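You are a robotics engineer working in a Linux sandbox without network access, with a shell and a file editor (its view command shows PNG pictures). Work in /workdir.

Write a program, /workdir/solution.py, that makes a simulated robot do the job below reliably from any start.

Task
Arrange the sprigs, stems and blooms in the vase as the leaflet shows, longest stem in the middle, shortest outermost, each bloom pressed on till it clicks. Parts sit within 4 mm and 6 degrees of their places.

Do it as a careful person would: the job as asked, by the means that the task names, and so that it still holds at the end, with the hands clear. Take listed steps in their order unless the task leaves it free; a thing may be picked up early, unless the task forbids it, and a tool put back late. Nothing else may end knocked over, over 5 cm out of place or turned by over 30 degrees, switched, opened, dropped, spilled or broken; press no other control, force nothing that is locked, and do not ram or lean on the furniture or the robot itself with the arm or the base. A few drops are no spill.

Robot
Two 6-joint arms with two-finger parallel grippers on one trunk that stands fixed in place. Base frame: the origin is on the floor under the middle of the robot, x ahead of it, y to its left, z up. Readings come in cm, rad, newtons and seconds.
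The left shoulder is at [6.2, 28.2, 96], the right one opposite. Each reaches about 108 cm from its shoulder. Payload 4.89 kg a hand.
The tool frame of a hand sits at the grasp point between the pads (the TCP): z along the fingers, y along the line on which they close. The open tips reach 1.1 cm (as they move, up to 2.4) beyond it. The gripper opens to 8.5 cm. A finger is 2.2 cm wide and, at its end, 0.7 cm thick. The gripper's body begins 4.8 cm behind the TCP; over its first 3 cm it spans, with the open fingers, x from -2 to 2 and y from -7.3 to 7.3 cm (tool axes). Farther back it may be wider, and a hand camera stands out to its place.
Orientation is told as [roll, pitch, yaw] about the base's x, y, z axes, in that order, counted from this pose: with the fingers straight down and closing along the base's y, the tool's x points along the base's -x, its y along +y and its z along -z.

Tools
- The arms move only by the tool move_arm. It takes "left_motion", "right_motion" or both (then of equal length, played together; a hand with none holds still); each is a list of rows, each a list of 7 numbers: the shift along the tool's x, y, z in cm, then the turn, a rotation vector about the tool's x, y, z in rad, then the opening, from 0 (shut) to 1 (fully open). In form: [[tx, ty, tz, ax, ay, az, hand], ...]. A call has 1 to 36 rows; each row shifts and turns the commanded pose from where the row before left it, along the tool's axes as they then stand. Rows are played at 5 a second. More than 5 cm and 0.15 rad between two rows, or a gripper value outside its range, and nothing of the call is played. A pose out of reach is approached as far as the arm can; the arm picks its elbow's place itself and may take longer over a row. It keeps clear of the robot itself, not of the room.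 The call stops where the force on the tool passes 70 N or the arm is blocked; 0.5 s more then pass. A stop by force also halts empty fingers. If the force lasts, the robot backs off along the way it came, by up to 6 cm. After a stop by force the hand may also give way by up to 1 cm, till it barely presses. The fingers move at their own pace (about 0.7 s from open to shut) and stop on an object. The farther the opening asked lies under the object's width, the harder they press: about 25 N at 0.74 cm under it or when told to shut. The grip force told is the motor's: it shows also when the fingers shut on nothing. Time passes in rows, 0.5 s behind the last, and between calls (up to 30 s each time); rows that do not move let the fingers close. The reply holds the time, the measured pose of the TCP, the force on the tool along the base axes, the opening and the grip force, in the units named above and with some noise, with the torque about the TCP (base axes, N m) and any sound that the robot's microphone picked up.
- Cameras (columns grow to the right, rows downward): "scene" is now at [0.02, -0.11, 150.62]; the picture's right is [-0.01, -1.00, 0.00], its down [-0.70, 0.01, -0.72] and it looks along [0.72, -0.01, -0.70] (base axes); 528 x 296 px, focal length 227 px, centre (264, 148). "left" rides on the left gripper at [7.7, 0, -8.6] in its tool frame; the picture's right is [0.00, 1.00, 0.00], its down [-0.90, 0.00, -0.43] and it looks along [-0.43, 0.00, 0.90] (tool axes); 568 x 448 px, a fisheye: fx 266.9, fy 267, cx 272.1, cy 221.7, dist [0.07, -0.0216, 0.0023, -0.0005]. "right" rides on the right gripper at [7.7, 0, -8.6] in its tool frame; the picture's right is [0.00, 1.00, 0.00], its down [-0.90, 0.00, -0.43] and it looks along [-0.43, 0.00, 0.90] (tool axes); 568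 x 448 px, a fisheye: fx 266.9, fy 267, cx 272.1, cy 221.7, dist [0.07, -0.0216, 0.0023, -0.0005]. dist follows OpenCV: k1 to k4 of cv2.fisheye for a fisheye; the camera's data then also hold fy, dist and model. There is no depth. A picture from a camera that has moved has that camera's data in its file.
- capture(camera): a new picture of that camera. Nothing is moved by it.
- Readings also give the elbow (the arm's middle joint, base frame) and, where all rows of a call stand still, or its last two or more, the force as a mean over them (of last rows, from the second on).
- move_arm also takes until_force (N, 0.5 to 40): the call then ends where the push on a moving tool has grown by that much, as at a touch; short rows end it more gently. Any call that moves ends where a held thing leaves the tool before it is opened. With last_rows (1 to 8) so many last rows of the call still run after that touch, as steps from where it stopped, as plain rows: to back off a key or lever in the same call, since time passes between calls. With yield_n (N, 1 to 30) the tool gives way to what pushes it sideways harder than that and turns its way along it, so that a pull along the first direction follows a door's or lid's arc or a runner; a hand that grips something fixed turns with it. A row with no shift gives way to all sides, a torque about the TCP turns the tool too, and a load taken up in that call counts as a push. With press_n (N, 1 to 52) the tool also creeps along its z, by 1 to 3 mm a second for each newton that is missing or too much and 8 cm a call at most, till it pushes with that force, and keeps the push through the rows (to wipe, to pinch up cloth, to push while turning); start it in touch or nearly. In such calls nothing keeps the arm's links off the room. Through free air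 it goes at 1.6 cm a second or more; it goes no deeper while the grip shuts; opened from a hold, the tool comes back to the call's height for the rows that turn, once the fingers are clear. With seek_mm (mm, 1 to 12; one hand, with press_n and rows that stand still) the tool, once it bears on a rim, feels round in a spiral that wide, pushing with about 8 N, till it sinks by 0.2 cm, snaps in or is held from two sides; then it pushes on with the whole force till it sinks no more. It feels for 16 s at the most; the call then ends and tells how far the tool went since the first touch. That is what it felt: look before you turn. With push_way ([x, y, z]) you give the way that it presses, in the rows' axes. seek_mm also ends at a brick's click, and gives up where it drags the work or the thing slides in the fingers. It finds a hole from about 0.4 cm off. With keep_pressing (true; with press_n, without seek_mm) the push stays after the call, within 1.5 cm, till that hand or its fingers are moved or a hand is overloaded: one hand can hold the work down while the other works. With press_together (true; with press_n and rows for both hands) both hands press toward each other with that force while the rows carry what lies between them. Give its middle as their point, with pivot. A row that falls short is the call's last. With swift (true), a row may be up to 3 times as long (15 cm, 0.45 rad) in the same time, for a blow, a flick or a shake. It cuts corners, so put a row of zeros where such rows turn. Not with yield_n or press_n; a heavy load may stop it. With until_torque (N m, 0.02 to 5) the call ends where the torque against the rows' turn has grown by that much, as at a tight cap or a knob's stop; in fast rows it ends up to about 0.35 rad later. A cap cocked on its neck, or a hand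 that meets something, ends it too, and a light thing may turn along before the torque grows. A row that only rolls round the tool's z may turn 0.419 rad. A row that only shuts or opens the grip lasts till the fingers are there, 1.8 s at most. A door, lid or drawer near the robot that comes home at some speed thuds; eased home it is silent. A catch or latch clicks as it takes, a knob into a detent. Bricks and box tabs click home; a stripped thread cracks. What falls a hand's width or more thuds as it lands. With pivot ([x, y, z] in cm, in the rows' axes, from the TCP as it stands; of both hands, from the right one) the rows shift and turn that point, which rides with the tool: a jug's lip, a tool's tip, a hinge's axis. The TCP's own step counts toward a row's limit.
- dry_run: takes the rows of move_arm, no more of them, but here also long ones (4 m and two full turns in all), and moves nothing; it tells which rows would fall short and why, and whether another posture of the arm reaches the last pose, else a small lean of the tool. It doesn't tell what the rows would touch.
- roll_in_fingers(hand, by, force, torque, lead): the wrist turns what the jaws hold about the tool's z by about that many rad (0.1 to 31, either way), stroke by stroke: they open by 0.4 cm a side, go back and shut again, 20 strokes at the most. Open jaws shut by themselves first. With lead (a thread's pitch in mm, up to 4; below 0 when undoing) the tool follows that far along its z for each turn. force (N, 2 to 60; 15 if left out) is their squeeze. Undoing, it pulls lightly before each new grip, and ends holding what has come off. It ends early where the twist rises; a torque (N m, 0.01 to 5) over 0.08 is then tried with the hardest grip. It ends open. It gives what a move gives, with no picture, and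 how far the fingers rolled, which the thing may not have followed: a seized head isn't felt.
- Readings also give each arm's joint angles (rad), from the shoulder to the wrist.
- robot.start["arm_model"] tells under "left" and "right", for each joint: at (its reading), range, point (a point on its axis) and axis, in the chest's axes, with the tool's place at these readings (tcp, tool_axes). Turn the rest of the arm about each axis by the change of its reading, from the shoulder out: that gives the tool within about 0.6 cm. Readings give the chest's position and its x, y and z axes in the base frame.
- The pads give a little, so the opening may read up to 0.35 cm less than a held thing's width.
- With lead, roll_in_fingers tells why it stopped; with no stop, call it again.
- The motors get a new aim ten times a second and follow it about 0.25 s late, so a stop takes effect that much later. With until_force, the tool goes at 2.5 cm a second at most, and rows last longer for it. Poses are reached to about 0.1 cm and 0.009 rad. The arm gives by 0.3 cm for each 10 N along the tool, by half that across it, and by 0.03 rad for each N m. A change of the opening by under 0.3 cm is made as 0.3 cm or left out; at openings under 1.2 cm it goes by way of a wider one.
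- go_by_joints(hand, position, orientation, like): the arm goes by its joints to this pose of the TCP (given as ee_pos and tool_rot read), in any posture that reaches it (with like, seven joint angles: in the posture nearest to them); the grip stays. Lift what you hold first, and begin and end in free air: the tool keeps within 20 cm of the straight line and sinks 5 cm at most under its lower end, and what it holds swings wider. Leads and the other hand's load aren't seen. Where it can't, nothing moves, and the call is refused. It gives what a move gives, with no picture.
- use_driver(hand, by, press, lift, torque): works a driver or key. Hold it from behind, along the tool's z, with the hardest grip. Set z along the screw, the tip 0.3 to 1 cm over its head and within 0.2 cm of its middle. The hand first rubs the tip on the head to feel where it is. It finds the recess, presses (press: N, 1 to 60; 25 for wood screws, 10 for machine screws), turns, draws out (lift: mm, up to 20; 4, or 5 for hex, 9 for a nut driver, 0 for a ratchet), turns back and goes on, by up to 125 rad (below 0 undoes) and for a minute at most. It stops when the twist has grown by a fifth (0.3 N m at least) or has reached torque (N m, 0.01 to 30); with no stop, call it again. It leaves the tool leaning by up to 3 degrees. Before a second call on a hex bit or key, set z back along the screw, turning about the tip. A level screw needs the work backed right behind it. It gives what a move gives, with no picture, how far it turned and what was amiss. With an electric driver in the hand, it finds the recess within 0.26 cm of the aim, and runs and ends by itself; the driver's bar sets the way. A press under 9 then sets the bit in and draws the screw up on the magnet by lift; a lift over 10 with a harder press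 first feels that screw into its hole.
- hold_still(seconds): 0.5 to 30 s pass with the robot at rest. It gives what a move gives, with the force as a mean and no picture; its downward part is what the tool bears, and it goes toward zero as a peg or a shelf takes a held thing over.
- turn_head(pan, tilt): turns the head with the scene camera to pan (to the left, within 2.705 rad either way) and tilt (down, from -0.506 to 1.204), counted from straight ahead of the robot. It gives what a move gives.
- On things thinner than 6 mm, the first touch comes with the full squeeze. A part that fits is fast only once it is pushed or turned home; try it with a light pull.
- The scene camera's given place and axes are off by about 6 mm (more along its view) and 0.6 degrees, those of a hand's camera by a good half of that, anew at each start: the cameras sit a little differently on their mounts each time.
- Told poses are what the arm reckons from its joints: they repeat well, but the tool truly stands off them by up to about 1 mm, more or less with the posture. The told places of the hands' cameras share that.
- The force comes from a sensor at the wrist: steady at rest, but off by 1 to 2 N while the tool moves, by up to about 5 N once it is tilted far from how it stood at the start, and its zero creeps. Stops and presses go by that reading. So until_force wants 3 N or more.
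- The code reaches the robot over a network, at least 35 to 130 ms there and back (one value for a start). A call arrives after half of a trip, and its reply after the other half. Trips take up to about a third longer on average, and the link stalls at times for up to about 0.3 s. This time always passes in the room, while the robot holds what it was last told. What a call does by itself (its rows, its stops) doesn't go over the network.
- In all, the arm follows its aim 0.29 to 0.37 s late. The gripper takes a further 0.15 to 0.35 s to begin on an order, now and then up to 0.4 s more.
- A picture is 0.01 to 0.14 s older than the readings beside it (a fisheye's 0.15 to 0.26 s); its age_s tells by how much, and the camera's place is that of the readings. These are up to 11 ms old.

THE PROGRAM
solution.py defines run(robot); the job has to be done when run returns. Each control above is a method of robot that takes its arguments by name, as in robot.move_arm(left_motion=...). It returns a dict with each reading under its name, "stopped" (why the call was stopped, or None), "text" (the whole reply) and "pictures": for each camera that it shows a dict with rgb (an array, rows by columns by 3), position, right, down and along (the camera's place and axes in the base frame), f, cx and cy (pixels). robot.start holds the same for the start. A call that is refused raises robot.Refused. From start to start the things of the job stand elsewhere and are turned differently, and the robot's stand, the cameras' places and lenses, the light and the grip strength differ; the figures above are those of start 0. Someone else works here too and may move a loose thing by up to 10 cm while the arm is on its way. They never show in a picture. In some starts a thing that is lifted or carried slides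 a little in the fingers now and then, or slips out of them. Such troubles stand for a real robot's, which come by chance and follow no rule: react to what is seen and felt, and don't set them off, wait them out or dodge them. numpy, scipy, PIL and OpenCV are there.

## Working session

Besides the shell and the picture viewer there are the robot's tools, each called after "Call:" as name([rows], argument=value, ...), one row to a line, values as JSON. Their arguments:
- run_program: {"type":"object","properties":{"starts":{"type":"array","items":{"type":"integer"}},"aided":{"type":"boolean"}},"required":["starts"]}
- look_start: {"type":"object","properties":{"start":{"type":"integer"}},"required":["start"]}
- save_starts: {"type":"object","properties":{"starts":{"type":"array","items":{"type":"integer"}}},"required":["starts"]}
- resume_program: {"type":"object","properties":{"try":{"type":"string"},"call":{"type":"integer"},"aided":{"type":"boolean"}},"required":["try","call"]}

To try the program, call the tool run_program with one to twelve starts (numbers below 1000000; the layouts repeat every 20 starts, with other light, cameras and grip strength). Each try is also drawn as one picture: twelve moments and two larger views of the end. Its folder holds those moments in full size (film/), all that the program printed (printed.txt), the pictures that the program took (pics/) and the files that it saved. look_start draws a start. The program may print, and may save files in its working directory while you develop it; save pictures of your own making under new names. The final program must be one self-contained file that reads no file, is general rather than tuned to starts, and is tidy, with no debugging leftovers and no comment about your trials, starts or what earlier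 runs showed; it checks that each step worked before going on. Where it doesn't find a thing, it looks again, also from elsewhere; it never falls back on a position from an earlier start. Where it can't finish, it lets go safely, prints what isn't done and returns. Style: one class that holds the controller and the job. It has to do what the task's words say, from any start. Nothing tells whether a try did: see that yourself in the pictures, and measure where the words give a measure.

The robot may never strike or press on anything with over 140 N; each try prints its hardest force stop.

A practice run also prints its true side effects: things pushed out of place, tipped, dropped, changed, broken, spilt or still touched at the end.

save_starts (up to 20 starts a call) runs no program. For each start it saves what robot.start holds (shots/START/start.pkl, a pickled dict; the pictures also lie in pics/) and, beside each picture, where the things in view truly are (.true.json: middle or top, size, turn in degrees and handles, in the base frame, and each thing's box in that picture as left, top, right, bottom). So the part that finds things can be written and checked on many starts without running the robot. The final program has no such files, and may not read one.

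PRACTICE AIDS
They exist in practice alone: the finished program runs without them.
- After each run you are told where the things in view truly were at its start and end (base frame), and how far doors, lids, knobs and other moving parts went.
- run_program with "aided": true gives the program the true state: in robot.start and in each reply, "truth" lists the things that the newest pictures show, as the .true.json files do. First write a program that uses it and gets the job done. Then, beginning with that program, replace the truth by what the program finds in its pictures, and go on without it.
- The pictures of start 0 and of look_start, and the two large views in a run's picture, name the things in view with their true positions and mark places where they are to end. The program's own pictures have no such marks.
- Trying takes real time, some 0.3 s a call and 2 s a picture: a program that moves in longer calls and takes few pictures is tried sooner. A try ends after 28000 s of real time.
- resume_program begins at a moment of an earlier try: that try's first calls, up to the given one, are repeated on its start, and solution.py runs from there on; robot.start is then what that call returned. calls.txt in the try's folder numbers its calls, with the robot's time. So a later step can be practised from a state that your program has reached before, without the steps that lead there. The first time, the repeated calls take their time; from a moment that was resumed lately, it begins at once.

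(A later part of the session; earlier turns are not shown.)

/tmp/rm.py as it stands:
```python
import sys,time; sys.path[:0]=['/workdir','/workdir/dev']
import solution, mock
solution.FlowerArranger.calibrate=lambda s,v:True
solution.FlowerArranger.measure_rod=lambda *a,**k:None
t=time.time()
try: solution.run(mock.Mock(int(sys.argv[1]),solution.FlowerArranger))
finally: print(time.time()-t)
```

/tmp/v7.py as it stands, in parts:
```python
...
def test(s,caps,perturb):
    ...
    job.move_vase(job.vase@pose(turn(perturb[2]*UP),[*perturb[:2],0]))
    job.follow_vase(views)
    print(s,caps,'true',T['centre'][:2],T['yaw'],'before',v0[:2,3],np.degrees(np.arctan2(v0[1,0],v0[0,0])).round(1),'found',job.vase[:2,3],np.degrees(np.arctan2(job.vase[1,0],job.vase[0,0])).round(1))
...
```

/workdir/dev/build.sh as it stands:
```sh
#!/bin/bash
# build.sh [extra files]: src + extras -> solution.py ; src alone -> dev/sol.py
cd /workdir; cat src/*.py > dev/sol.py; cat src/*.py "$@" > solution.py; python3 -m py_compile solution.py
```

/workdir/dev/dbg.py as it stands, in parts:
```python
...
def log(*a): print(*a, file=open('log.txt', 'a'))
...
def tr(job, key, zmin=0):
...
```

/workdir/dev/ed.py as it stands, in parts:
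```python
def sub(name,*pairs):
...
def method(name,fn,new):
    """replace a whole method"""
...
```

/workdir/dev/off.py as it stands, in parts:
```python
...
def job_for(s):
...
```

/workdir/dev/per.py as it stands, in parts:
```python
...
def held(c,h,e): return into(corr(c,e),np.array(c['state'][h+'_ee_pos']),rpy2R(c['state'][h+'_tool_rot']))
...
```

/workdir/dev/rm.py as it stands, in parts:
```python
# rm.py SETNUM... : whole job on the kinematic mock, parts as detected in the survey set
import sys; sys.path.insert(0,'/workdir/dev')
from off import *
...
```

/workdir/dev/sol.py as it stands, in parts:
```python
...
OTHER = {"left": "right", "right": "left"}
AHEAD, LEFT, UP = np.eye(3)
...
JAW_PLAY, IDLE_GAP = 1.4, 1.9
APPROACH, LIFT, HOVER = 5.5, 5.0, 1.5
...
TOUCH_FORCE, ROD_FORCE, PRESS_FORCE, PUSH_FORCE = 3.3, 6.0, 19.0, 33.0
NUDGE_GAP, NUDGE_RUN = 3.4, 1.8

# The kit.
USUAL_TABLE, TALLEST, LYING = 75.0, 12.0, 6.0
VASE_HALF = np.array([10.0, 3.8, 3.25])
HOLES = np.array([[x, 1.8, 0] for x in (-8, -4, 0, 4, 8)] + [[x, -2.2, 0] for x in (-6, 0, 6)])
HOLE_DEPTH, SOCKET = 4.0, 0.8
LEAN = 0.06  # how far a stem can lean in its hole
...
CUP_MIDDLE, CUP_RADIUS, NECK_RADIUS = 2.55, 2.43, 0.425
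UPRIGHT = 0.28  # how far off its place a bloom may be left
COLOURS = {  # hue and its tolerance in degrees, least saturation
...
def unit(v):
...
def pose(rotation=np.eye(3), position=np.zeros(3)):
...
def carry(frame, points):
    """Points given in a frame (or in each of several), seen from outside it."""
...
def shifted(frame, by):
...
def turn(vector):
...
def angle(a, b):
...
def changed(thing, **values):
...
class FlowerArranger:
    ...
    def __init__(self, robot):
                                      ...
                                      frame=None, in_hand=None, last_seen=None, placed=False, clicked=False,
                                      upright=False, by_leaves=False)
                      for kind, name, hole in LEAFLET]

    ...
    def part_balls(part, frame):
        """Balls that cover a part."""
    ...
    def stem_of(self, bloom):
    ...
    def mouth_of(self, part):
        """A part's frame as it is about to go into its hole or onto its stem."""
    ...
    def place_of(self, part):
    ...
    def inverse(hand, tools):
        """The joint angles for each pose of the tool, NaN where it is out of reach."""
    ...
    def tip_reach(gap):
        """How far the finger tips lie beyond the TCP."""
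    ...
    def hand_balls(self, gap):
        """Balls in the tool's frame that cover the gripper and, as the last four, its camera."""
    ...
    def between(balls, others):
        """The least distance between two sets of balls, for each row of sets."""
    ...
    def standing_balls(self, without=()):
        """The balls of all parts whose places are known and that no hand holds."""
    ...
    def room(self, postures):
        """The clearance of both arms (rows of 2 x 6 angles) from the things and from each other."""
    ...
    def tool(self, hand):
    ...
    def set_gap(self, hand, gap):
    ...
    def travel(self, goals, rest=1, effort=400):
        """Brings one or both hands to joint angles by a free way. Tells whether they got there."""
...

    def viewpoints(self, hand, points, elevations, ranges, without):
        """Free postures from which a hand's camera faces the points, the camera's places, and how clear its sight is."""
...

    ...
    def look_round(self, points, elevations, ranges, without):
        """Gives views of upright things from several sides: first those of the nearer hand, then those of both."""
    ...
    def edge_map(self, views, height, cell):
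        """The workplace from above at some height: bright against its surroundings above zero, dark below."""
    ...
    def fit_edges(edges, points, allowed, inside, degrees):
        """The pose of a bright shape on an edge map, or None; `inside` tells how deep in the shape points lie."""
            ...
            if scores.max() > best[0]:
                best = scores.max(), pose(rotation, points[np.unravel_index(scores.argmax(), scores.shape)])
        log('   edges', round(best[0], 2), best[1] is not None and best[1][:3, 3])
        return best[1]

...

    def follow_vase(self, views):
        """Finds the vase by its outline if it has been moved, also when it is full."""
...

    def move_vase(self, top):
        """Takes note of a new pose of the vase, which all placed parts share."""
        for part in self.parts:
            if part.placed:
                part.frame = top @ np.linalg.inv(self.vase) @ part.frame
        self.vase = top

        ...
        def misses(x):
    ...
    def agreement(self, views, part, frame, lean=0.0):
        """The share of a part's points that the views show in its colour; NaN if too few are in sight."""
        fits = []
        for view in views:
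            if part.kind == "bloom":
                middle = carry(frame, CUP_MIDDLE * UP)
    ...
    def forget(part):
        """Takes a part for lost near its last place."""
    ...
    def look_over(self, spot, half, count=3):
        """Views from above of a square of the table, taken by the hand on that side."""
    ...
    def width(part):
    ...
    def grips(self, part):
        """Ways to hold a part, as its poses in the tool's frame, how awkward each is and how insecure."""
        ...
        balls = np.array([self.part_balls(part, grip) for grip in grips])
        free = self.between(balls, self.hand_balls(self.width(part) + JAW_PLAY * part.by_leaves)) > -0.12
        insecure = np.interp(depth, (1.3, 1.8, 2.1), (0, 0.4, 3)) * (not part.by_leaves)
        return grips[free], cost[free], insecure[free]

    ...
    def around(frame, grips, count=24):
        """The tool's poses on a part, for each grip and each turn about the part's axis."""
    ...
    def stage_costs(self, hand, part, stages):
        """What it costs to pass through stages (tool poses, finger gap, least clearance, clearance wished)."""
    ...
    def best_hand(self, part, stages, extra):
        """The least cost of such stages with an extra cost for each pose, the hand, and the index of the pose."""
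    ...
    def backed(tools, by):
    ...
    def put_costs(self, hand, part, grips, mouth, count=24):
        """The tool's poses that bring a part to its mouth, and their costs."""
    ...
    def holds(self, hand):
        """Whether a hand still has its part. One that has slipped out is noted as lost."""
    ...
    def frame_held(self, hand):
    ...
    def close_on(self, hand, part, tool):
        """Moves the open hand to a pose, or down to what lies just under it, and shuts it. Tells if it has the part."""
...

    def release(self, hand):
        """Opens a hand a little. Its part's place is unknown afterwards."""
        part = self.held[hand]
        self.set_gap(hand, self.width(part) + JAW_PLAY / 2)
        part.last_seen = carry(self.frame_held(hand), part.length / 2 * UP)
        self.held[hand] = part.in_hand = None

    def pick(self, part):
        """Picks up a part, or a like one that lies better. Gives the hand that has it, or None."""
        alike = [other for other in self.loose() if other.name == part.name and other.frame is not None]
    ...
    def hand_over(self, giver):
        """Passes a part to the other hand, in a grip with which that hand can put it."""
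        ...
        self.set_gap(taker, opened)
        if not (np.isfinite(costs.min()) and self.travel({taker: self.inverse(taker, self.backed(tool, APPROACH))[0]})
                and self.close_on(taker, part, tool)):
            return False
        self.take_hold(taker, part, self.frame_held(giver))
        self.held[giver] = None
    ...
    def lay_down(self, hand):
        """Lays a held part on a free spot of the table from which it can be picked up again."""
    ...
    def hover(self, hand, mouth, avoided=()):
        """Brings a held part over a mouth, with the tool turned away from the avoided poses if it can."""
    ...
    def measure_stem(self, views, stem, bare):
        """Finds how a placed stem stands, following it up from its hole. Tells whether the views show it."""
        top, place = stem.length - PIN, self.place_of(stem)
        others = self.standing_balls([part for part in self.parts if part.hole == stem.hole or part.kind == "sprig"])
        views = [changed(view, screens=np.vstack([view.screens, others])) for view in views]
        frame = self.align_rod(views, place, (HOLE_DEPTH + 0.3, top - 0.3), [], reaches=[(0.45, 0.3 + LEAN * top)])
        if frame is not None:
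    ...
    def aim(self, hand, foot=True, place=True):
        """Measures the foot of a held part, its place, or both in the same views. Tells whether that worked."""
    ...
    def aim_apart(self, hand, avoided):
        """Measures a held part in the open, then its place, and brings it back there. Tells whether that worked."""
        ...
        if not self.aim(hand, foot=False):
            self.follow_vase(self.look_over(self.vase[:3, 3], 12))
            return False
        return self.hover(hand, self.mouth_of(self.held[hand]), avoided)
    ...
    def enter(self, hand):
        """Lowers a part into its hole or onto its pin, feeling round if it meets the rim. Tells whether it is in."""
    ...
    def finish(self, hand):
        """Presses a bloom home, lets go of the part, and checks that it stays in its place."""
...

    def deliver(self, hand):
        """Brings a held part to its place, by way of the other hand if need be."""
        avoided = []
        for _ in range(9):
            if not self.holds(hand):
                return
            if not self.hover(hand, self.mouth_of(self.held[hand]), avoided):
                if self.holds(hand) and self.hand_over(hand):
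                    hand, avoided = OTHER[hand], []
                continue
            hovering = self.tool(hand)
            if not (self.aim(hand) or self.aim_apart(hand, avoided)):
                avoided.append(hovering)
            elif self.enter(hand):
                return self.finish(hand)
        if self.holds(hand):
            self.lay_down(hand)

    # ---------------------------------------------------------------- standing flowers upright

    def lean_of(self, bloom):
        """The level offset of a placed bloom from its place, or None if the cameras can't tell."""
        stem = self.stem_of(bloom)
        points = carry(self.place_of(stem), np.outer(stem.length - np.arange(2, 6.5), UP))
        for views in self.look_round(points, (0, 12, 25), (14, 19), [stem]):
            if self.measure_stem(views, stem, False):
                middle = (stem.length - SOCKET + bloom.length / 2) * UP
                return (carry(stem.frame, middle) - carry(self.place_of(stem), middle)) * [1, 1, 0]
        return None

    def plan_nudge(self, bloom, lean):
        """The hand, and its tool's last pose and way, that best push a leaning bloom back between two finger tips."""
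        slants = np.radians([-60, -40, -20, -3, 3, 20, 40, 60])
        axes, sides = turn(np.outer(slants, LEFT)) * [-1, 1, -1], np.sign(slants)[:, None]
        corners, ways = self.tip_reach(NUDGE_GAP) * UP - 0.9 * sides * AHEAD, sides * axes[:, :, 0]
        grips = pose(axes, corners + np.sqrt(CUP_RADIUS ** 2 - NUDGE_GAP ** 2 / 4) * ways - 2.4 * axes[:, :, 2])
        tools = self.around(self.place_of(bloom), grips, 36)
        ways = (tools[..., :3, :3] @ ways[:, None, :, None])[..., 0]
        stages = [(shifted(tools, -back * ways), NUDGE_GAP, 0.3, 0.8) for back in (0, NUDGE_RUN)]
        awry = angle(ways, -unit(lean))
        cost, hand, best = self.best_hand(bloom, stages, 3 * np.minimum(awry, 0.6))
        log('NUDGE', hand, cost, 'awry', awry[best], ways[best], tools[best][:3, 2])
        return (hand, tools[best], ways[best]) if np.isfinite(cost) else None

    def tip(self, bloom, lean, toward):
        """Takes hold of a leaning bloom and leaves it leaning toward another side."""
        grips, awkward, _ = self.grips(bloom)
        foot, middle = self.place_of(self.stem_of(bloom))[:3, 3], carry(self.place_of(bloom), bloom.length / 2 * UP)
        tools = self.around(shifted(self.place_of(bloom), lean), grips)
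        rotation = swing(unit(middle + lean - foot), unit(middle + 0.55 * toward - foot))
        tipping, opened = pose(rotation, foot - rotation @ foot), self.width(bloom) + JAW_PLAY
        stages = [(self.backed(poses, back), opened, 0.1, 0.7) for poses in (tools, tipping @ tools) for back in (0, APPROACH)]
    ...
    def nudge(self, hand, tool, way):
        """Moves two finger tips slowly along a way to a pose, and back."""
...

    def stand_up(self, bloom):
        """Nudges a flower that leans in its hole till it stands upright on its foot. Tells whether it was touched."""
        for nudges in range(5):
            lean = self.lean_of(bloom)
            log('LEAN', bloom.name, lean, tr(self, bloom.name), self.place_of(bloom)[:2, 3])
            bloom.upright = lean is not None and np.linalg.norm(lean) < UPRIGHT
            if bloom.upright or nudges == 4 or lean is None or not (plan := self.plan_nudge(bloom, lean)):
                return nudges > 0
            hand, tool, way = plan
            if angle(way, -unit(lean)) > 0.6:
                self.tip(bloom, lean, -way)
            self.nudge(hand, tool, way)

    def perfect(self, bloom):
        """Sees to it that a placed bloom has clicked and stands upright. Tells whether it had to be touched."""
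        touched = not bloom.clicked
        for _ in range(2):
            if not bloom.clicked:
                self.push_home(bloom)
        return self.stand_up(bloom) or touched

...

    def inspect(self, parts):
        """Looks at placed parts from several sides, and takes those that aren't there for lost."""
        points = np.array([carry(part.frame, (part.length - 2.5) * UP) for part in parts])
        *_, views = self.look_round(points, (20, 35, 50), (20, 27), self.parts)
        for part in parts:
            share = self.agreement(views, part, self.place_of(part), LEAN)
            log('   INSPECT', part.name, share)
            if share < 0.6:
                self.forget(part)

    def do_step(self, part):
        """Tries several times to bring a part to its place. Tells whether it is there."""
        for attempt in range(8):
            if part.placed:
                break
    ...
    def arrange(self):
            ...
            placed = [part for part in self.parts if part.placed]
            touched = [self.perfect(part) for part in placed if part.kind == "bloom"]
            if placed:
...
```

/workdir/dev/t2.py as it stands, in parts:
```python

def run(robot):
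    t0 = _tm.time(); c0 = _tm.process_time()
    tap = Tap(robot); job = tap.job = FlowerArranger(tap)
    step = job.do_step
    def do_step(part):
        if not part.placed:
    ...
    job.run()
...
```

View /tmp/a.png

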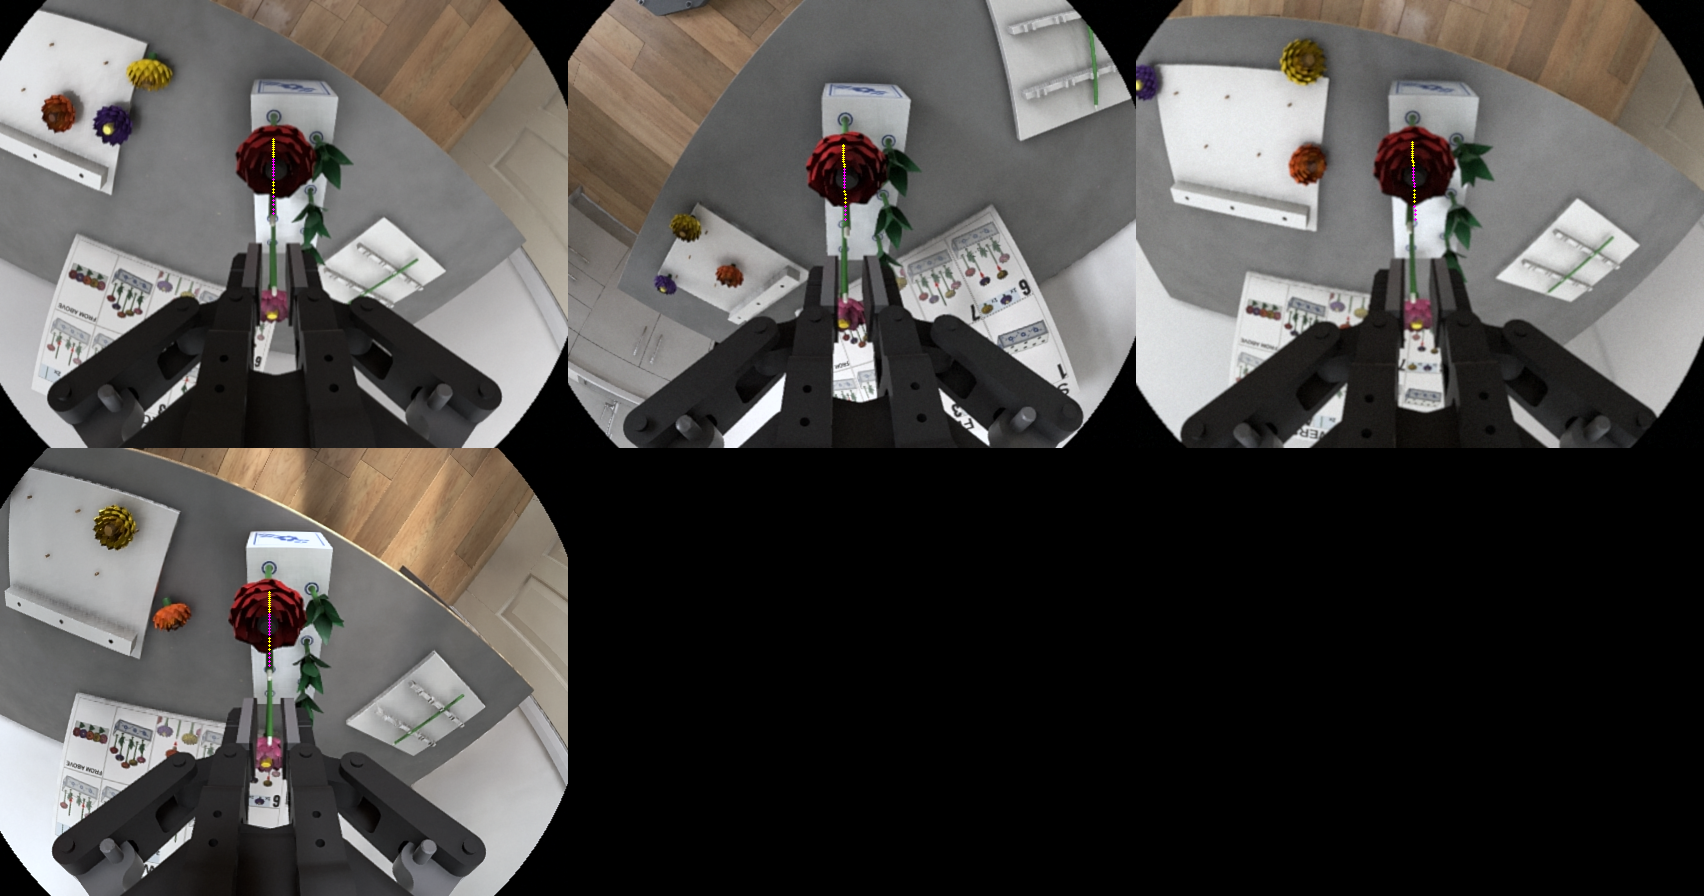

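```bash
cd /workdir; cat > /tmp/e1.py <<'EOF'
import sys; sys.path.insert(0,'/workdir/dev')
from ed import *
sub('60','''        fits = []
        for view in views:
            if part.kind == "bloom":''','''        fits = []
        for view in self.screened(views, [other for other in self.parts if other.kind == "bloom" and other is not part]):
            if part.kind == "bloom":''')
sub('30','''    def viewpoints(''','''    def screened(self, views, parts):
        """The views, with what lies behind these parts taken for hidden."""
        balls = [self.part_balls(part, part.frame) for part in parts if part.frame is not None]
        return [changed(view, screens=np.vstack([view.screens] + balls)) for view in views]

    def viewpoints(''')
sub('80','''        others = self.standing_balls([part for part in self.parts if part.hole == stem.hole or part.kind == "sprig"])
        views = [changed(view, screens=np.vstack([view.screens, others])) for view in views]
''','''        views = self.screened(views, [part for part in self.parts if part.hole != stem.hole and part.kind != "sprig"])
''')
# vase
sub('45','''                best = scores.max(), pose(rotation, points[np.unravel_index(scores.argmax(), scores.shape)])
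''','''                near = np.linalg.norm(points - points[np.unravel_index(scores.argmax(), scores.shape)], axis=-1) < 0.7
                best = scores.max(), pose(rotation, np.average(points[near], 0, (scores[near] - 0.7 * scores.max()).clip(0)))
''')
method('45','follow_vase','''
    def follow_vase(self):
        """Finds the vase by its outline, also when it is full. Tells whether it has been moved."""
        views = self.look_over(self.vase[:3, 3], 10, 4)
        if not views:
            return False
        vase, self.vase = self.vase, None
        edges, points = self.edge_map(views, 2 * VASE_HALF[2], 0.25)
        yaw = np.degrees(np.arctan2(vase[1, 0], vase[0, 0]))
        top = self.fit_edges(edges, points, np.linalg.norm(points - vase[:3, 3], axis=-1) < 18,
                             lambda at: (VASE_HALF[:2] - np.abs(at[..., :2])).min(-1), yaw + np.arange(-60, 61))
        self.vase = vase
        moved = top is not None and np.linalg.norm(carry(top - vase, HOLES), axis=1).max() > 0.4
        if moved:
            self.move_vase(top)
        return moved
''')
sub('80','''            self.follow_vase(self.look_over(self.vase[:3, 3], 12))
''','''            self.follow_vase()
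''')
method('80','inspect','''
    def inspect(self, parts):
        """Looks at placed parts from several sides, and takes those that aren't there for lost."""
        for second_look in (False, True):
            points = np.array([carry(self.place_of(part), (part.length - 2.5) * UP) for part in parts])
            *_, views = self.look_round(points, (20, 35, 50), (20, 27), self.parts)
            for part in parts: log('   INSPECT', part.name, self.agreement(views, part, self.place_of(part), LEAN))
            missing = [part for part in parts if self.agreement(views, part, self.place_of(part), LEAN) < 0.6]
            if not missing or second_look:
                break
            self.follow_vase()
        for part in missing:
            self.forget(part)
''')
# letting go
sub('80','''    def release(self, hand):
        """Opens a hand a little. Its part's place is unknown afterwards."""
        part = self.held[hand]
        self.set_gap(hand, self.width(part) + JAW_PLAY / 2)
''','''    def release(self, hand):
        """Opens a hand, well clear of the leaves if there is room. Its part's place is unknown afterwards."""
        part, gap = self.held[hand], self.width(self.held[hand]) + JAW_PLAY / 2
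        for wider in (1.9, 2.6, 3.3, 4.0) * (part.kind == "sprig"):
            stages = [(self.backed(self.tool(hand)[None], back), wider, 0.3, 0) for back in (0, 2.5, APPROACH)]
            if np.isfinite(self.stage_costs(hand, part, stages)[0]):
                gap = max(gap, wider)
        self.set_gap(hand, gap)
''')
# leaves
sub('70','''        free = self.between(balls, self.hand_balls(self.width(part) + JAW_PLAY * part.by_leaves)) > -0.12
        insecure = np.interp(depth, (1.3, 1.8, 2.1), (0, 0.4, 3)) * (not part.by_leaves)
''','''        hand = self.hand_balls(self.width(part) + JAW_PLAY * part.by_leaves)
        free = self.between(balls, hand) > -0.12
        insecure = np.interp(depth, (1.3, 1.8, 2.1), (0, 0.4, 3)) * (not part.by_leaves)
        if part.kind == "sprig" and not part.by_leaves:
            insecure += 5 * np.maximum(0.3 - self.between(balls[:, -3:], hand), 0)
''')
sub('80','''        if not (np.isfinite(costs.min()) and self.travel({taker: self.inverse(taker, self.backed(tool, APPROACH))[0]})
                and self.close_on(taker, part, tool)):
            return False
''','''        if not np.isfinite(costs.min()) or not self.travel({taker: self.inverse(taker, self.backed(tool, APPROACH))[0]}):
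            return False
        if not self.close_on(taker, part, tool):
            tried = np.linalg.inv(tool) @ self.frame_held(giver)
            part.put_costs[taker] += 3 * (np.linalg.norm((part.grips - tried)[:, :3, 3], axis=1) < 1)
            return False
''')
method('80','deliver','''
    def deliver(self, hand):
        """Brings a held part to its place, by way of the other hand if need be."""
        avoided, failed_hand_overs = [], 0
        for _ in range(9):
            if not self.holds(hand) or failed_hand_overs == 4:
                break
            if not self.hover(hand, self.mouth_of(self.held[hand]), avoided):
                if self.holds(hand) and self.hand_over(hand):
                    hand, avoided = OTHER[hand], []
                else:
                    failed_hand_overs += 1
                continue
            hovering = self.tool(hand)
            if not (self.aim(hand) or self.aim_apart(hand, avoided)):
                avoided.append(hovering)
            elif self.enter(hand):
                return self.finish(hand)
        if self.holds(hand):
            self.lay_down(hand)
''')
EOF
python3 /tmp/e1.py; cat dev/rm.py dev/mock.py; cat > /tmp/g.py <<'EOF'
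import sys; sys.path.insert(0,'/workdir/dev')
from off import *
job=job_for(0); p=job.parts[0]; g,a,i=job.grips(p)
balls=np.array([job.part_balls(p,x) for x in g]); c=job.between(balls[:,-3:],job.hand_balls(.5))
for x,cc,ii in zip(g,c,i):
    if cc<.4: 
        ax=x[:3,2]; h=-x[0,3]/ax[0] if abs(ax[0])>1e-3 else np.nan
        print('axis',ax,'h',round(h,1),'depth',round(x[2,3]+h*ax[2],1),'clear',round(float(cc),2),'cost',round(ii,2))
EOF
python3 /tmp/g.py
```

```text
# rm.py SETNUM... : whole job on the kinematic mock, parts as detected in the survey set
import sys; sys.path.insert(0,'/workdir/dev')
from off import *
import sol, mock
V='v' in sys.argv
sol.log=lambda *a: print(*a) if V or a[0] in('PLAN','HOVER') and 'q' not in sys.argv else None
for d in SETS:
    if d[-2:] not in sys.argv[1:]: continue
    n=int(d[-2:]); old,g=dataset(d); vs=g['calib']+g['survey']
    m=mock.Mock(n,FlowerArranger); job=FlowerArranger(m)
    job.vase,job.table,job.lens_fix=old.vase,old.table,old.lens_fix
    f=f'/tmp/p_{d}.pkl'
    if not os.path.exists(f):
        job.spot_boards(vs); job.spot_leaflet(vs); job.identify(vs+sum([v for k,v in g.items() if isinstance(k,tuple)],[]))
        pickle.dump((job.boards,job.leaflet,[p.frame for p in job.parts]),open(f,'wb'))
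    job.boards,job.leaflet,fr=pickle.load(open(f,'rb')); job.unexplored=0
    for p,F in zip(job.parts,fr): p.frame=F
    job.measure=lambda v,p,F:F if len(v)>1 else None
    job.measure_bloom=lambda v,c,F,**k:F
    job.align_rod=lambda v,F,*a:F if len(v)>1 else None; sol.tr=lambda *a:''; job.stand_up=lambda *a:False
    job.refine_vase=lambda *a:True
    job.agreement=lambda *a:1.0
    job.fingers_on=lambda *a:True
    job.search=lambda *a:print('SEARCH')
    job.make_view=lambda hand,pic:SimpleNamespace(frame=job.tool(hand)@job.mount[hand])
    mv=m.move_arm
    def move(**kw):
        r=mv(**kw)
        for h in HANDS:
            if h+'_motion' in kw:
                if job.held[h] and job.opening[h]==0: r[h+'_finger_gap']=job.width(job.held[h])
                if kw.get('until_force')==TOUCH_FORCE and job.held[h] and job.held[h].kind=='bloom': r['stopped']='x'
        if kw.get('until_force')==PRESS_FORCE: r['text']='heard: snap'
        return r
    m.move_arm=move
    for name in ('route','hand_over','aim','aim_apart','enter','meeting_place','lay_down'):
        def wrap(f=getattr(job,name),name=name):
            def w(*a,**k):
                t=time.time(); r=f(*a,**k); job.cnt[name]=job.cnt.get(name,0)+1
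                if r is None or r is False: job.cnt[name+'_FAIL']=job.cnt.get(name+'_FAIL',0)+1
                return r
            return w
        setattr(job,name,wrap())
    print('=====',d,'vase',job.vase[:2,3],round(np.degrees(np.arctan2(job.vase[1,0],job.vase[0,0]))))
    for h in HANDS: job.set_gap(h,IDLE_GAP)
    for p in job.parts:
        job.cnt={}; t0=time.time(); s0=job.state['time']
        if p.frame is None and not any(o.frame is not None and o.name==p.name for o in job.loose()):
            p.placed,p.frame=True,job.place_of(p); print(p.name,'not detected'); continue
        ok=job.do_step(p)
        print(f"{p.name:7}",ok,'cpu',round(time.time()-t0),'sim',round(job.state['time']-s0),job.cnt,flush=True)
        if not ok:
            for h in HANDS: job.held[h]=None
            p.placed,p.frame,p.in_hand=True,job.place_of(p),None
# kinematic stand-in for the robot: no physics, no pictures
import pickle, numpy as np, json, sys
from scipy.spatial.transform import Rotation
def truth_of(s):
    T={}
    for c in ['scene','left','right']:
        for t in json.load(open(f'/workdir/shots/{s%20}/pics/000_{c}.true.json'))['things']: T[(t['name'],tuple(t['centre']))]=t
    return list(T.values())
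class Mock:
    Refused=RuntimeError
    def __init__(s, n, cls):
        s.start=pickle.load(open(f'/workdir/shots/{n%20}/start.pkl','rb')); s.start['truth']=truth_of(n); s.cls=cls
        s.state={k:v for k,v in s.start.items() if k not in('pictures','truth')}; s.rows=0
    def move_arm(s, **kw):
        st=dict(s.state); n=0
        for h in ('left','right'):
            if h+'_motion' not in kw: continue
            R=Rotation.from_euler('xyz',st[h+'_tool_rot']).as_matrix()*[-1,1,-1]; p=np.array(st[h+'_ee_pos'],float)
            rows=kw[h+'_motion']; assert 1<=len(rows)<=36; n=len(rows)
            for r in rows:
                assert np.linalg.norm(r[:3])<=5 and np.linalg.norm(r[3:6])<=.15,r
                p=p+R@r[:3]; R=R@Rotation.from_rotvec(r[3:6]).as_matrix()
            T=np.eye(4);T[:3,:3]=R;T[:3,3]=p
            q=s.cls.inverse(h,T)[0]
            if not np.isfinite(q[0]): print('MOCK: unreachable',h,p); q=np.delete(st[h+'_joint angles'],2)
            st[h+'_ee_pos']=p.tolist(); st[h+'_tool_rot']=Rotation.from_matrix(R*[-1,1,-1]).as_euler('xyz').tolist()
            st[h+'_joint angles']=np.insert(q,2,0).tolist(); st[h+'_finger_gap']=max(rows[-1][6]*8.5,0.5)
        st['time']=round(st['time']+n/5+.6,1); st['stopped']=None; st['text']=''; s.state=st
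        return st
    def capture(s, camera): return dict(pictures={camera:s.start['pictures'][camera]})
axis [ 0.5  -0.   -0.87] h 1.3 depth 2.1 clear 0.03 cost 4.35
axis [-0.5  -0.   -0.87] h 1.3 depth 2.1 clear 0.03 cost 4.35
axis [ 0.5  -0.   -0.87] h 2.2 depth 2.1 clear -0.11 cost 5.05
axis [-0.5  -0.   -0.87] h 2.2 depth 2.1 clear -0.11 cost 5.05
axis [ 0.71 -0.   -0.71] h 4.0 depth 1.2 clear 0.09 cost 1.06
axis [ 0.71 -0.   -0.71] h 4.0 depth 1.8 clear 0.18 cost 1.01
axis [ 0.71 -0.   -0.71] h 4.0 depth 2.1 clear 0.26 cost 3.18
axis [-0.71 -0.   -0.71] h 4.0 depth 1.2 clear 0.09 cost 1.06
axis [-0.71 -0.   -0.71] h 4.0 depth 1.8 clear 0.18 cost 1.01
axis [-0.71 -0.   -0.71] h 4.0 depth 2.1 clear 0.26 cost 3.18
axis [ 0.71 -0.   -0.71] h 4.6 depth 1.8 clear -0.05 cost 2.14
axis [ 0.71 -0.   -0.71] h 4.6 depth 2.1 clear -0.04 cost 4.7
axis [-0.71 -0.   -0.71] h 4.6 depth 1.8 clear -0.05 cost 2.14
axis [-0.71 -0.   -0.71] h 4.6 depth 2.1 clear -0.04 cost 4.7
axis [ 0.87 -0.    0.5 ] h 5.2 depth 1.2 clear -0.11 cost 2.04
axis [ 0.87 -0.    0.5 ] h 5.2 depth 1.8 clear 0.11 cost 1.37
axis [ 0.87 -0.    0.5 ] h 5.2 depth 2.1 clear 0.29 cost 3.05
axis [ 0.97 -0.    0.26] h 5.2 depth 1.2 clear 0.09 cost 1.03
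axis [ 0.97 -0.    0.26] h 5.2 depth 1.8 clear 0.08 cost 1.49
axis [ 0.97 -0.    0.26] h 5.2 depth 2.1 clear 0.17 cost 3.63
axis [ 1. -0. -0.] h 5.2 depth 1.2 clear 0.21 cost 0.45
axis [ 1. -0. -0.] h 5.2 depth 1.8 clear 0.14 cost 1.22
axis [ 1. -0. -0.] h 5.2 depth 2.1 clear 0.12 cost 3.92
axis [ 0.97 -0.   -0.26] h 5.2 depth 1.2 clear 0.2 cost 0.52
axis [ 0.97 -0.   -0.26] h 5.2 depth 1.8 clear 0.16 cost 1.1
axis [ 0.97 -0.   -0.26] h 5.2 depth 2.1 clear 0.13 cost 3.84
axis [ 0.87 -0.   -0.5 ] h 5.2 depth 1.2 clear -0.01 cost 1.56
axis [ 0.87 -0.   -0.5 ] h 5.2 depth 1.8 clear 0.01 cost 1.85
axis [ 0.87 -0.   -0.5 ] h 5.2 depth 2.1 clear -0.02 cost 4.58
axis [-0.87 -0.   -0.5 ] h 5.2 depth 1.2 clear -0.01 cost 1.56
axis [-0.87 -0.   -0.5 ] h 5.2 depth 1.8 clear 0.01 cost 1.85
axis [-0.87 -0.   -0.5 ] h 5.2 depth 2.1 clear -0.02 cost 4.58
axis [-0.97 -0.   -0.26] h 5.2 depth 1.2 clear 0.2 cost 0.52
axis [-0.97 -0.   -0.26] h 5.2 depth 1.8 clear 0.16 cost 1.1
axis [-0.97 -0.   -0.26] h 5.2 depth 2.1 clear 0.13 cost 3.84
axis [-1. -0. -0.] h 5.2 depth 1.2 clear 0.21 cost 0.45
axis [-1. -0. -0.] h 5.2 depth 1.8 clear 0.14 cost 1.22
axis [-1. -0. -0.] h 5.2 depth 2.1 clear 0.12 cost 3.92
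axis [-0.97 -0.    0.26] h 5.2 depth 1.2 clear 0.09 cost 1.03
axis [-0.97 -0.    0.26] h 5.2 depth 1.8 clear 0.08 cost 1.49
axis [-0.97 -0.    0.26] h 5.2 depth 2.1 clear 0.17 cost 3.63
axis [-0.87 -0.    0.5 ] h 5.2 depth 1.2 clear -0.11 cost 2.04
axis [-0.87 -0.    0.5 ] h 5.2 depth 1.8 clear 0.11 cost 1.37
axis [-0.87 -0.    0.5 ] h 5.2 depth 2.1 clear 0.29 cost 3.05
```

```bash
cd /workdir; cat > /tmp/e1.py <<'EOF'
import sys; sys.path.insert(0,'/workdir/dev')
from ed import *
method('80','lean_of','''
    def lean_of(self, bloom):
        """The level offset of a placed bloom from its place, or None if the cameras can't tell."""
        stem = self.stem_of(bloom)
        for second_look in (False, True):
            points = carry(self.place_of(stem), np.outer(stem.length - np.arange(2, 6.5), UP))
            for views in self.look_round(points, (0, 12, 25), (14, 19), [stem, bloom]):
                if self.measure_stem(views, stem, False):
                    return carry(stem.frame - self.place_of(stem), (stem.length - SOCKET + bloom.length / 2) * UP) * [1, 1, 0]
            if not second_look:
                self.follow_vase()
        return None
''')
method('80','plan_nudge','''
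    def plan_nudge(self, bloom, lean):
        """The hand, and its tool's last pose and way, that best push a leaning bloom back between two finger tips.

        The push ends over the stem's foot, less what earlier pushes of this kind were off.
        """
        slants = np.radians([-60, -40, -20, -3, 3, 20, 40, 60])
        axes, sides = turn(np.outer(slants, LEFT)) * [-1, 1, -1], np.sign(slants)[:, None]
        corners = self.tip_reach(NUDGE_GAP) * UP - np.outer(np.where(np.abs(slants) < 0.1, 1.0, 0.88), AHEAD) * sides
        ways = sides * axes[:, :, 0]
        grips = pose(axes, corners + np.sqrt(CUP_RADIUS ** 2 - NUDGE_GAP ** 2 / 4) * ways - 2.4 * axes[:, :, 2])
        lever = (self.stem_of(bloom).length - HOLE_DEPTH - SOCKET + bloom.length / 2) / HOLE_DEPTH
        foot = unit(lean) * max(HOLE_PLAY - (np.linalg.norm(lean) - HOLE_PLAY) / lever, -HOLE_PLAY)
        tools = self.around(shifted(self.place_of(bloom), foot), grips, 36)
        ways = (tools[..., :3, :3] @ ways[:, None, :, None])[..., 0]
        stages = [(shifted(tools, -back * ways), NUDGE_GAP, 0.3, 0.8) for back in (0, NUDGE_RUN)]
        cost, hand, best = self.best_hand(bloom, stages, 3 * np.minimum(angle(ways, -unit(lean)), 0.6))
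        off = sum(0.12 * side for used, way, side in bloom.misses[-6:] if used == hand and way @ ways[best] > 0.5)
        log('NUDGE', hand, cost, 'awry', angle(ways, -unit(lean))[best], ways[best], tools[best][:3, 2], foot, off)
        return (hand, shifted(tools[best], -np.clip(off, -0.3, 0.3)), ways[best]) if np.isfinite(cost) else None
''')
method('80','stand_up','''
    def stand_up(self, bloom):
        """Nudges a flower that leans in its hole till it stands upright on its foot. Tells whether it was touched."""
        pushes = []
        while True:
            lean = self.lean_of(bloom)
            log('LEAN', bloom.name, lean, tr(self, bloom.name), self.place_of(bloom)[:2, 3])
            bloom.upright = lean is not None and np.linalg.norm(lean) < UPRIGHT + 0.04 * bloom.upright
            if bloom.upright or lean is None:
                break
            bloom.misses += [(*push, unit(lean)) for push in pushes[-1:]]
            if len(pushes) == 4 or not (plan := self.plan_nudge(bloom, lean)):
                break
            hand, tool, way = plan
            if angle(way, -unit(lean)) > 0.6:
                self.tip(bloom, lean, -way)
            self.nudge(hand, tool, way)
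            pushes.append((hand, way))
        return bool(pushes)
''')
sub('10','upright=False, by_leaves=False)','upright=False, misses=[], by_leaves=False)')
sub('00','HOLE_DEPTH, SOCKET = 4.0, 0.8','HOLE_DEPTH, HOLE_PLAY, SOCKET = 4.0, 0.15, 0.8','UPRIGHT = 0.28','UPRIGHT = 0.29',
'NUDGE_GAP, NUDGE_RUN = 3.4, 1.8\n','NUDGE_GAP, NUDGE_RUN = 3.4, 1.8\nPATIENCE = 3600  # seconds after which no new attempt is begun\n')
sub('80','''            if part.placed:
                break
            lost =''','''            if part.placed or self.state["time"] > PATIENCE:
                break
            lost =''',
'''for part in placed if part.kind == "bloom"]''','''for part in placed if part.kind == "bloom" and self.stem_of(part).placed]''')
EOF
python3 /tmp/e1.py; sed -i 's/job.align_rod=lambda v,F,\*a:F/job.align_rod=lambda v,F,*a,**k:F/; s/job.make_view=lambda hand,pic:SimpleNamespace(frame=job.tool(hand)@job.mount\[hand\])/job.make_view=lambda hand,pic:SimpleNamespace(frame=job.tool(hand)@job.mount[hand],screens=np.zeros((0,4)))/' dev/rm.py; python3 - <<'EOF'
import re
s=open('/tmp/v7.py').read().replace("job.follow_vase(views)","job.look_over=lambda *a:views; job.follow_vase()")
open('/tmp/v7.py','w').write(s)
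EOF
python3 /tmp/v7.py | grep -v edges; ls /tmp/p_*
```

```text
24 [977, 979, 981] true [77.9, 1.0] 11.0 before [78.85  0.73] 6.7 found [77.84  1.02] 11.7
24 [967, 969, 972, 974] true [77.9, 1.0] 11.0 before [78.85  0.73] 6.7 found [77.74  1.  ] 11.7
24 [983, 985, 987] true [77.9, 1.0] 11.0 before [78.85  0.73] 6.7 found [77.81  1.1 ] 11.1
21 [859, 861, 864, 866] true [85.8, 9.7] -39.0 before [85.69  9.65] -39.0 found [85.67  9.62] -38.5
23 [874, 876, 879, 881] true [85.3, 10.5] 39.0 before [85.37 10.61] 38.7 found [85.27 10.56] 39.2
25 [614, 616, 619, 621] true [74.3, 1.0] -165.0 before [74.38  1.01] -164.8 found [74.34  1.02] -164.3
27 [580, 582, 585, 587] true [78.7, 7.2] 137.0 before [78.66  7.05] 136.8 found [78.01  9.44] 144.3
28 [732, 734, 737, 739] true [82.4, 11.3] -8.0 before [82.48 11.37] -8.0 found [82.54 11.33] -7.6
29 [447, 449, 452, 454] true [77.6, 4.2] -105.0 before [77.72  4.16] -105.1 found [77.68  4.14] -104.7
30 [669, 671, 674, 676] true [72.3, 13.9] -154.0 before [72.26 13.95] -154.1 found [72.25 13.94] -153.7
33 [740, 742, 745, 747] true [72.8, 5.2] 171.0 before [72.91  5.13] 170.7 found [72.96  5.1 ] 171.2
34 [816, 818, 821, 823] true [78.5, 12.7] -152.0 before [78.48 12.49] -151.3 found [78.33 12.52] -151.9
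35 [822, 824, 827, 829] true [84.1, 7.0] 71.0 before [83.96  7.  ] 71.3 found [84.01  6.77] 71.7
37 [661, 663, 666, 668] true [83.2, 11.5] -41.0 before [83.28 11.52] -41.0 found [83.17 11.46] -40.5
/tmp/p_015_start20.pkl
/tmp/p_015_start25.pkl
/tmp/p_016_start21.pkl
/tmp/p_016_start22.pkl
/tmp/p_016_start23.pkl
/tmp/p_016_start26.pkl
/tmp/p_016_start27.pkl
/tmp/p_016_start29.pkl
/tmp/p_016_start30.pkl
/tmp/p_016_start33.pkl
/tmp/p_016_start35.pkl
/tmp/p_016_start36.pkl
/tmp/p_016_start37.pkl
/tmp/p_016_start39.pkl
```

```bash
cd /workdir; sed -i 's/carry(top - vase, HOLES), axis=1).max() > 0.4/carry(top - vase, HOLES), axis=1).max() > 0.5/' src/45_boards.py; (python3 dev/rm.py 26 36 21 q > /tmp/o1 2>&1 &  sleep 3; python3 dev/rm.py 39 27 37 q > /tmp/o2 2>&1; wait); cat /tmp/o1 /tmp/o2 | cut -c1-200
```

```text
===== 016_start21 vase [85.67  9.66] -39
sprig   True cpu 3 sim 31 {'route': 5, 'aim': 1, 'enter': 1}
sprig   True cpu 3 sim 41 {'route': 5, 'aim': 1, 'enter': 1}
SEARCH
SEARCH
SEARCH
SEARCH
SEARCH
SEARCH
SEARCH
sprig   False cpu 1 sim 14 {'route': 1, 'lay_down': 1, 'lay_down_FAIL': 1}
short not detected
short not detected
pink    True cpu 2 sim 37 {'route': 5, 'aim': 1, 'enter': 1}
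red     True cpu 1 sim 39 {'route': 5, 'aim': 1, 'enter': 1}
medium not detected
medium not detected
yellow  True cpu 2 sim 41 {'route': 6, 'aim': 1, 'enter': 1}
purple  True cpu 3 sim 42 {'route': 7, 'route_FAIL': 1, 'aim': 1, 'enter': 1}
long not detected
orange  True cpu 3 sim 38 {'route': 6, 'route_FAIL': 1, 'aim': 1, 'enter': 1}
===== 016_start26 vase [81.24  3.16] 9
sprig   True cpu 3 sim 32 {'route': 5, 'aim': 1, 'enter': 1}
sprig   True cpu 4 sim 33 {'route': 5, 'aim': 1, 'enter': 1}
SEARCH
SEARCH
SEARCH
SEARCH
SEARCH
SEARCH
SEARCH
sprig   False cpu 21 sim 19 {'route': 2, 'lay_down': 1, 'lay_down_FAIL': 1}
short   True cpu 8 sim 40 {'route': 6, 'aim': 1, 'enter': 1}
short   True cpu 3 sim 39 {'route': 5, 'aim': 1, 'enter': 1}
pink    True cpu 3 sim 44 {'route': 6, 'aim': 1, 'enter': 1}
red     True cpu 2 sim 41 {'route': 7, 'route_FAIL': 1, 'aim': 1, 'enter': 1}
medium  True cpu 4 sim 37 {'route': 5, 'aim': 1, 'enter': 1}
medium  True cpu 3 sim 34 {'route': 5, 'aim': 1, 'enter': 1}
yellow  True cpu 4 sim 44 {'route': 5, 'aim': 1, 'enter': 1}
purple  True cpu 3 sim 43 {'route': 6, 'aim': 1, 'enter': 1}
long    True cpu 3 sim 41 {'route': 6, 'aim': 1, 'enter': 1}
orange  True cpu 3 sim 40 {'route': 6, 'route_FAIL': 1, 'aim': 1, 'enter': 1}
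===== 016_start36 vase [83.31  8.86] 75
sprig   True cpu 3 sim 30 {'route': 5, 'aim': 1, 'enter': 1}
sprig   True cpu 3 sim 55 {'route': 10, 'meeting_place': 1, 'hand_over': 1, 'aim': 1, 'enter': 1}
sprig   True cpu 2 sim 38 {'route': 6, 'aim': 1, 'enter': 1}
short   True cpu 5 sim 39 {'route': 6, 'aim': 1, 'enter': 1}
short   True cpu 4 sim 35 {'route': 5, 'aim': 1, 'enter': 1}
pink    True cpu 3 sim 39 {'route': 6, 'aim': 1, 'enter': 1}
red     True cpu 2 sim 41 {'route': 5, 'aim': 1, 'enter': 1}
medium  True cpu 4 sim 41 {'route': 6, 'aim': 1, 'enter': 1}
medium  True cpu 3 sim 33 {'route': 5, 'aim': 1, 'enter': 1}
yellow  True cpu 3 sim 49 {'route': 5, 'aim': 1, 'enter': 1}
purple  True cpu 9 sim 35 {'route': 6, 'route_FAIL': 2, 'aim': 1, 'enter': 1}
long    True cpu 6 sim 41 {'route': 6, 'aim': 1, 'enter': 1}
orange  True cpu 4 sim 47 {'route': 6, 'route_FAIL': 1, 'aim': 1, 'enter': 1}
===== 016_start27 vase [78.64  7.08] 137
sprig   True cpu 5 sim 34 {'route': 5, 'aim': 1, 'enter': 1}
sprig   True cpu 3 sim 32 {'route': 5, 'aim': 1, 'enter': 1}
sprig   True cpu 4 sim 38 {'route': 6, 'aim': 1, 'enter': 1}
short   True cpu 5 sim 36 {'route': 5, 'aim': 1, 'enter': 1}
short   True cpu 10 sim 55 {'route': 12, 'meeting_place': 1, 'hand_over': 1, 'route_FAIL': 2, 'aim': 1, 'enter': 1}
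pink    True cpu 2 sim 35 {'route': 5, 'aim': 1, 'enter': 1}
red     True cpu 3 sim 40 {'route': 5, 'aim': 1, 'enter': 1}
medium  True cpu 6 sim 67 {'route': 11, 'meeting_place': 1, 'hand_over': 1, 'aim': 1, 'enter': 1}
medium  True cpu 7 sim 61 {'route': 12, 'meeting_place': 1, 'hand_over': 1, 'route_FAIL': 1, 'aim': 1, 'enter': 1}
yellow  True cpu 3 sim 41 {'route': 6, 'aim': 1, 'enter': 1}
purple  True cpu 3 sim 43 {'route': 7, 'route_FAIL': 1, 'aim': 1, 'enter': 1}
long    True cpu 4 sim 38 {'route': 6, 'aim': 1, 'enter': 1}
orange  True cpu 3 sim 38 {'route': 5, 'aim': 1, 'enter': 1}
===== 016_start37 vase [83.24 11.52] -41
sprig   True cpu 3 sim 37 {'route': 6, 'aim': 1, 'enter': 1}
sprig   True cpu 3 sim 38 {'route': 5, 'aim': 1, 'enter': 1}
SEARCH
SEARCH
SEARCH
SEARCH
SEARCH
SEARCH
SEARCH
sprig   False cpu 11 sim 22 {'route': 3, 'lay_down': 1, 'lay_down_FAIL': 1}
short   True cpu 4 sim 57 {'route': 10, 'meeting_place': 1, 'hand_over': 1, 'aim': 1, 'enter': 1}
short not detected
pink    True cpu 2 sim 39 {'route': 5, 'aim': 1, 'enter': 1}
red     True cpu 2 sim 41 {'route': 6, 'aim': 1, 'enter': 1}
medium  True cpu 3 sim 56 {'route': 10, 'meeting_place': 1, 'hand_over': 1, 'aim': 1, 'enter': 1}
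medium not detected
yellow  True cpu 2 sim 40 {'route': 6, 'aim': 1, 'enter': 1}
purple  True cpu 2 sim 39 {'route': 5, 'aim': 1, 'enter': 1}
long not detected
orange  True cpu 3 sim 42 {'route': 6, 'aim': 1, 'enter': 1}
===== 016_start39 vase [80.16 10.74] 147
sprig   True cpu 4 sim 34 {'route': 5, 'aim': 1, 'enter': 1}
sprig   True cpu 4 sim 35 {'route': 5, 'aim': 1, 'enter': 1}
sprig   True cpu 5 sim 66 {'route': 10, 'meeting_place': 1, 'hand_over': 1, 'aim': 1, 'enter': 1}
short   True cpu 8 sim 60 {'route': 10, 'meeting_place': 1, 'hand_over': 1, 'aim': 1, 'enter': 1}
short   True cpu 6 sim 37 {'route': 6, 'aim': 1, 'enter': 1}
pink    True cpu 3 sim 40 {'route': 5, 'aim': 1, 'enter': 1}
red     True cpu 3 sim 37 {'route': 5, 'aim': 1, 'enter': 1}
medium  True cpu 5 sim 52 {'route': 11, 'meeting_place': 1, 'hand_over': 1, 'route_FAIL': 1, 'aim': 1, 'enter': 1}
medium  True cpu 6 sim 65 {'route': 12, 'meeting_place': 1, 'hand_over': 1, 'route_FAIL': 1, 'aim': 1, 'enter': 1}
yellow  True cpu 2 sim 38 {'route': 6, 'aim': 1, 'enter': 1}
purple  True cpu 2 sim 38 {'route': 5, 'aim': 1, 'enter': 1}
long    True cpu 9 sim 58 {'route': 15, 'meeting_place': 1, 'hand_over': 1, 'route_FAIL': 5, 'aim': 1, 'enter': 1}
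orange  True cpu 4 sim 43 {'route': 6, 'route_FAIL': 1, 'aim': 1, 'enter': 1}
```

```bash
cd /workdir; dev/build.sh dev/dbg.py dev/t2.py; rm -rf /tmp/src_025; cp -r src /tmp/src_025
```

```text
(no output)
```

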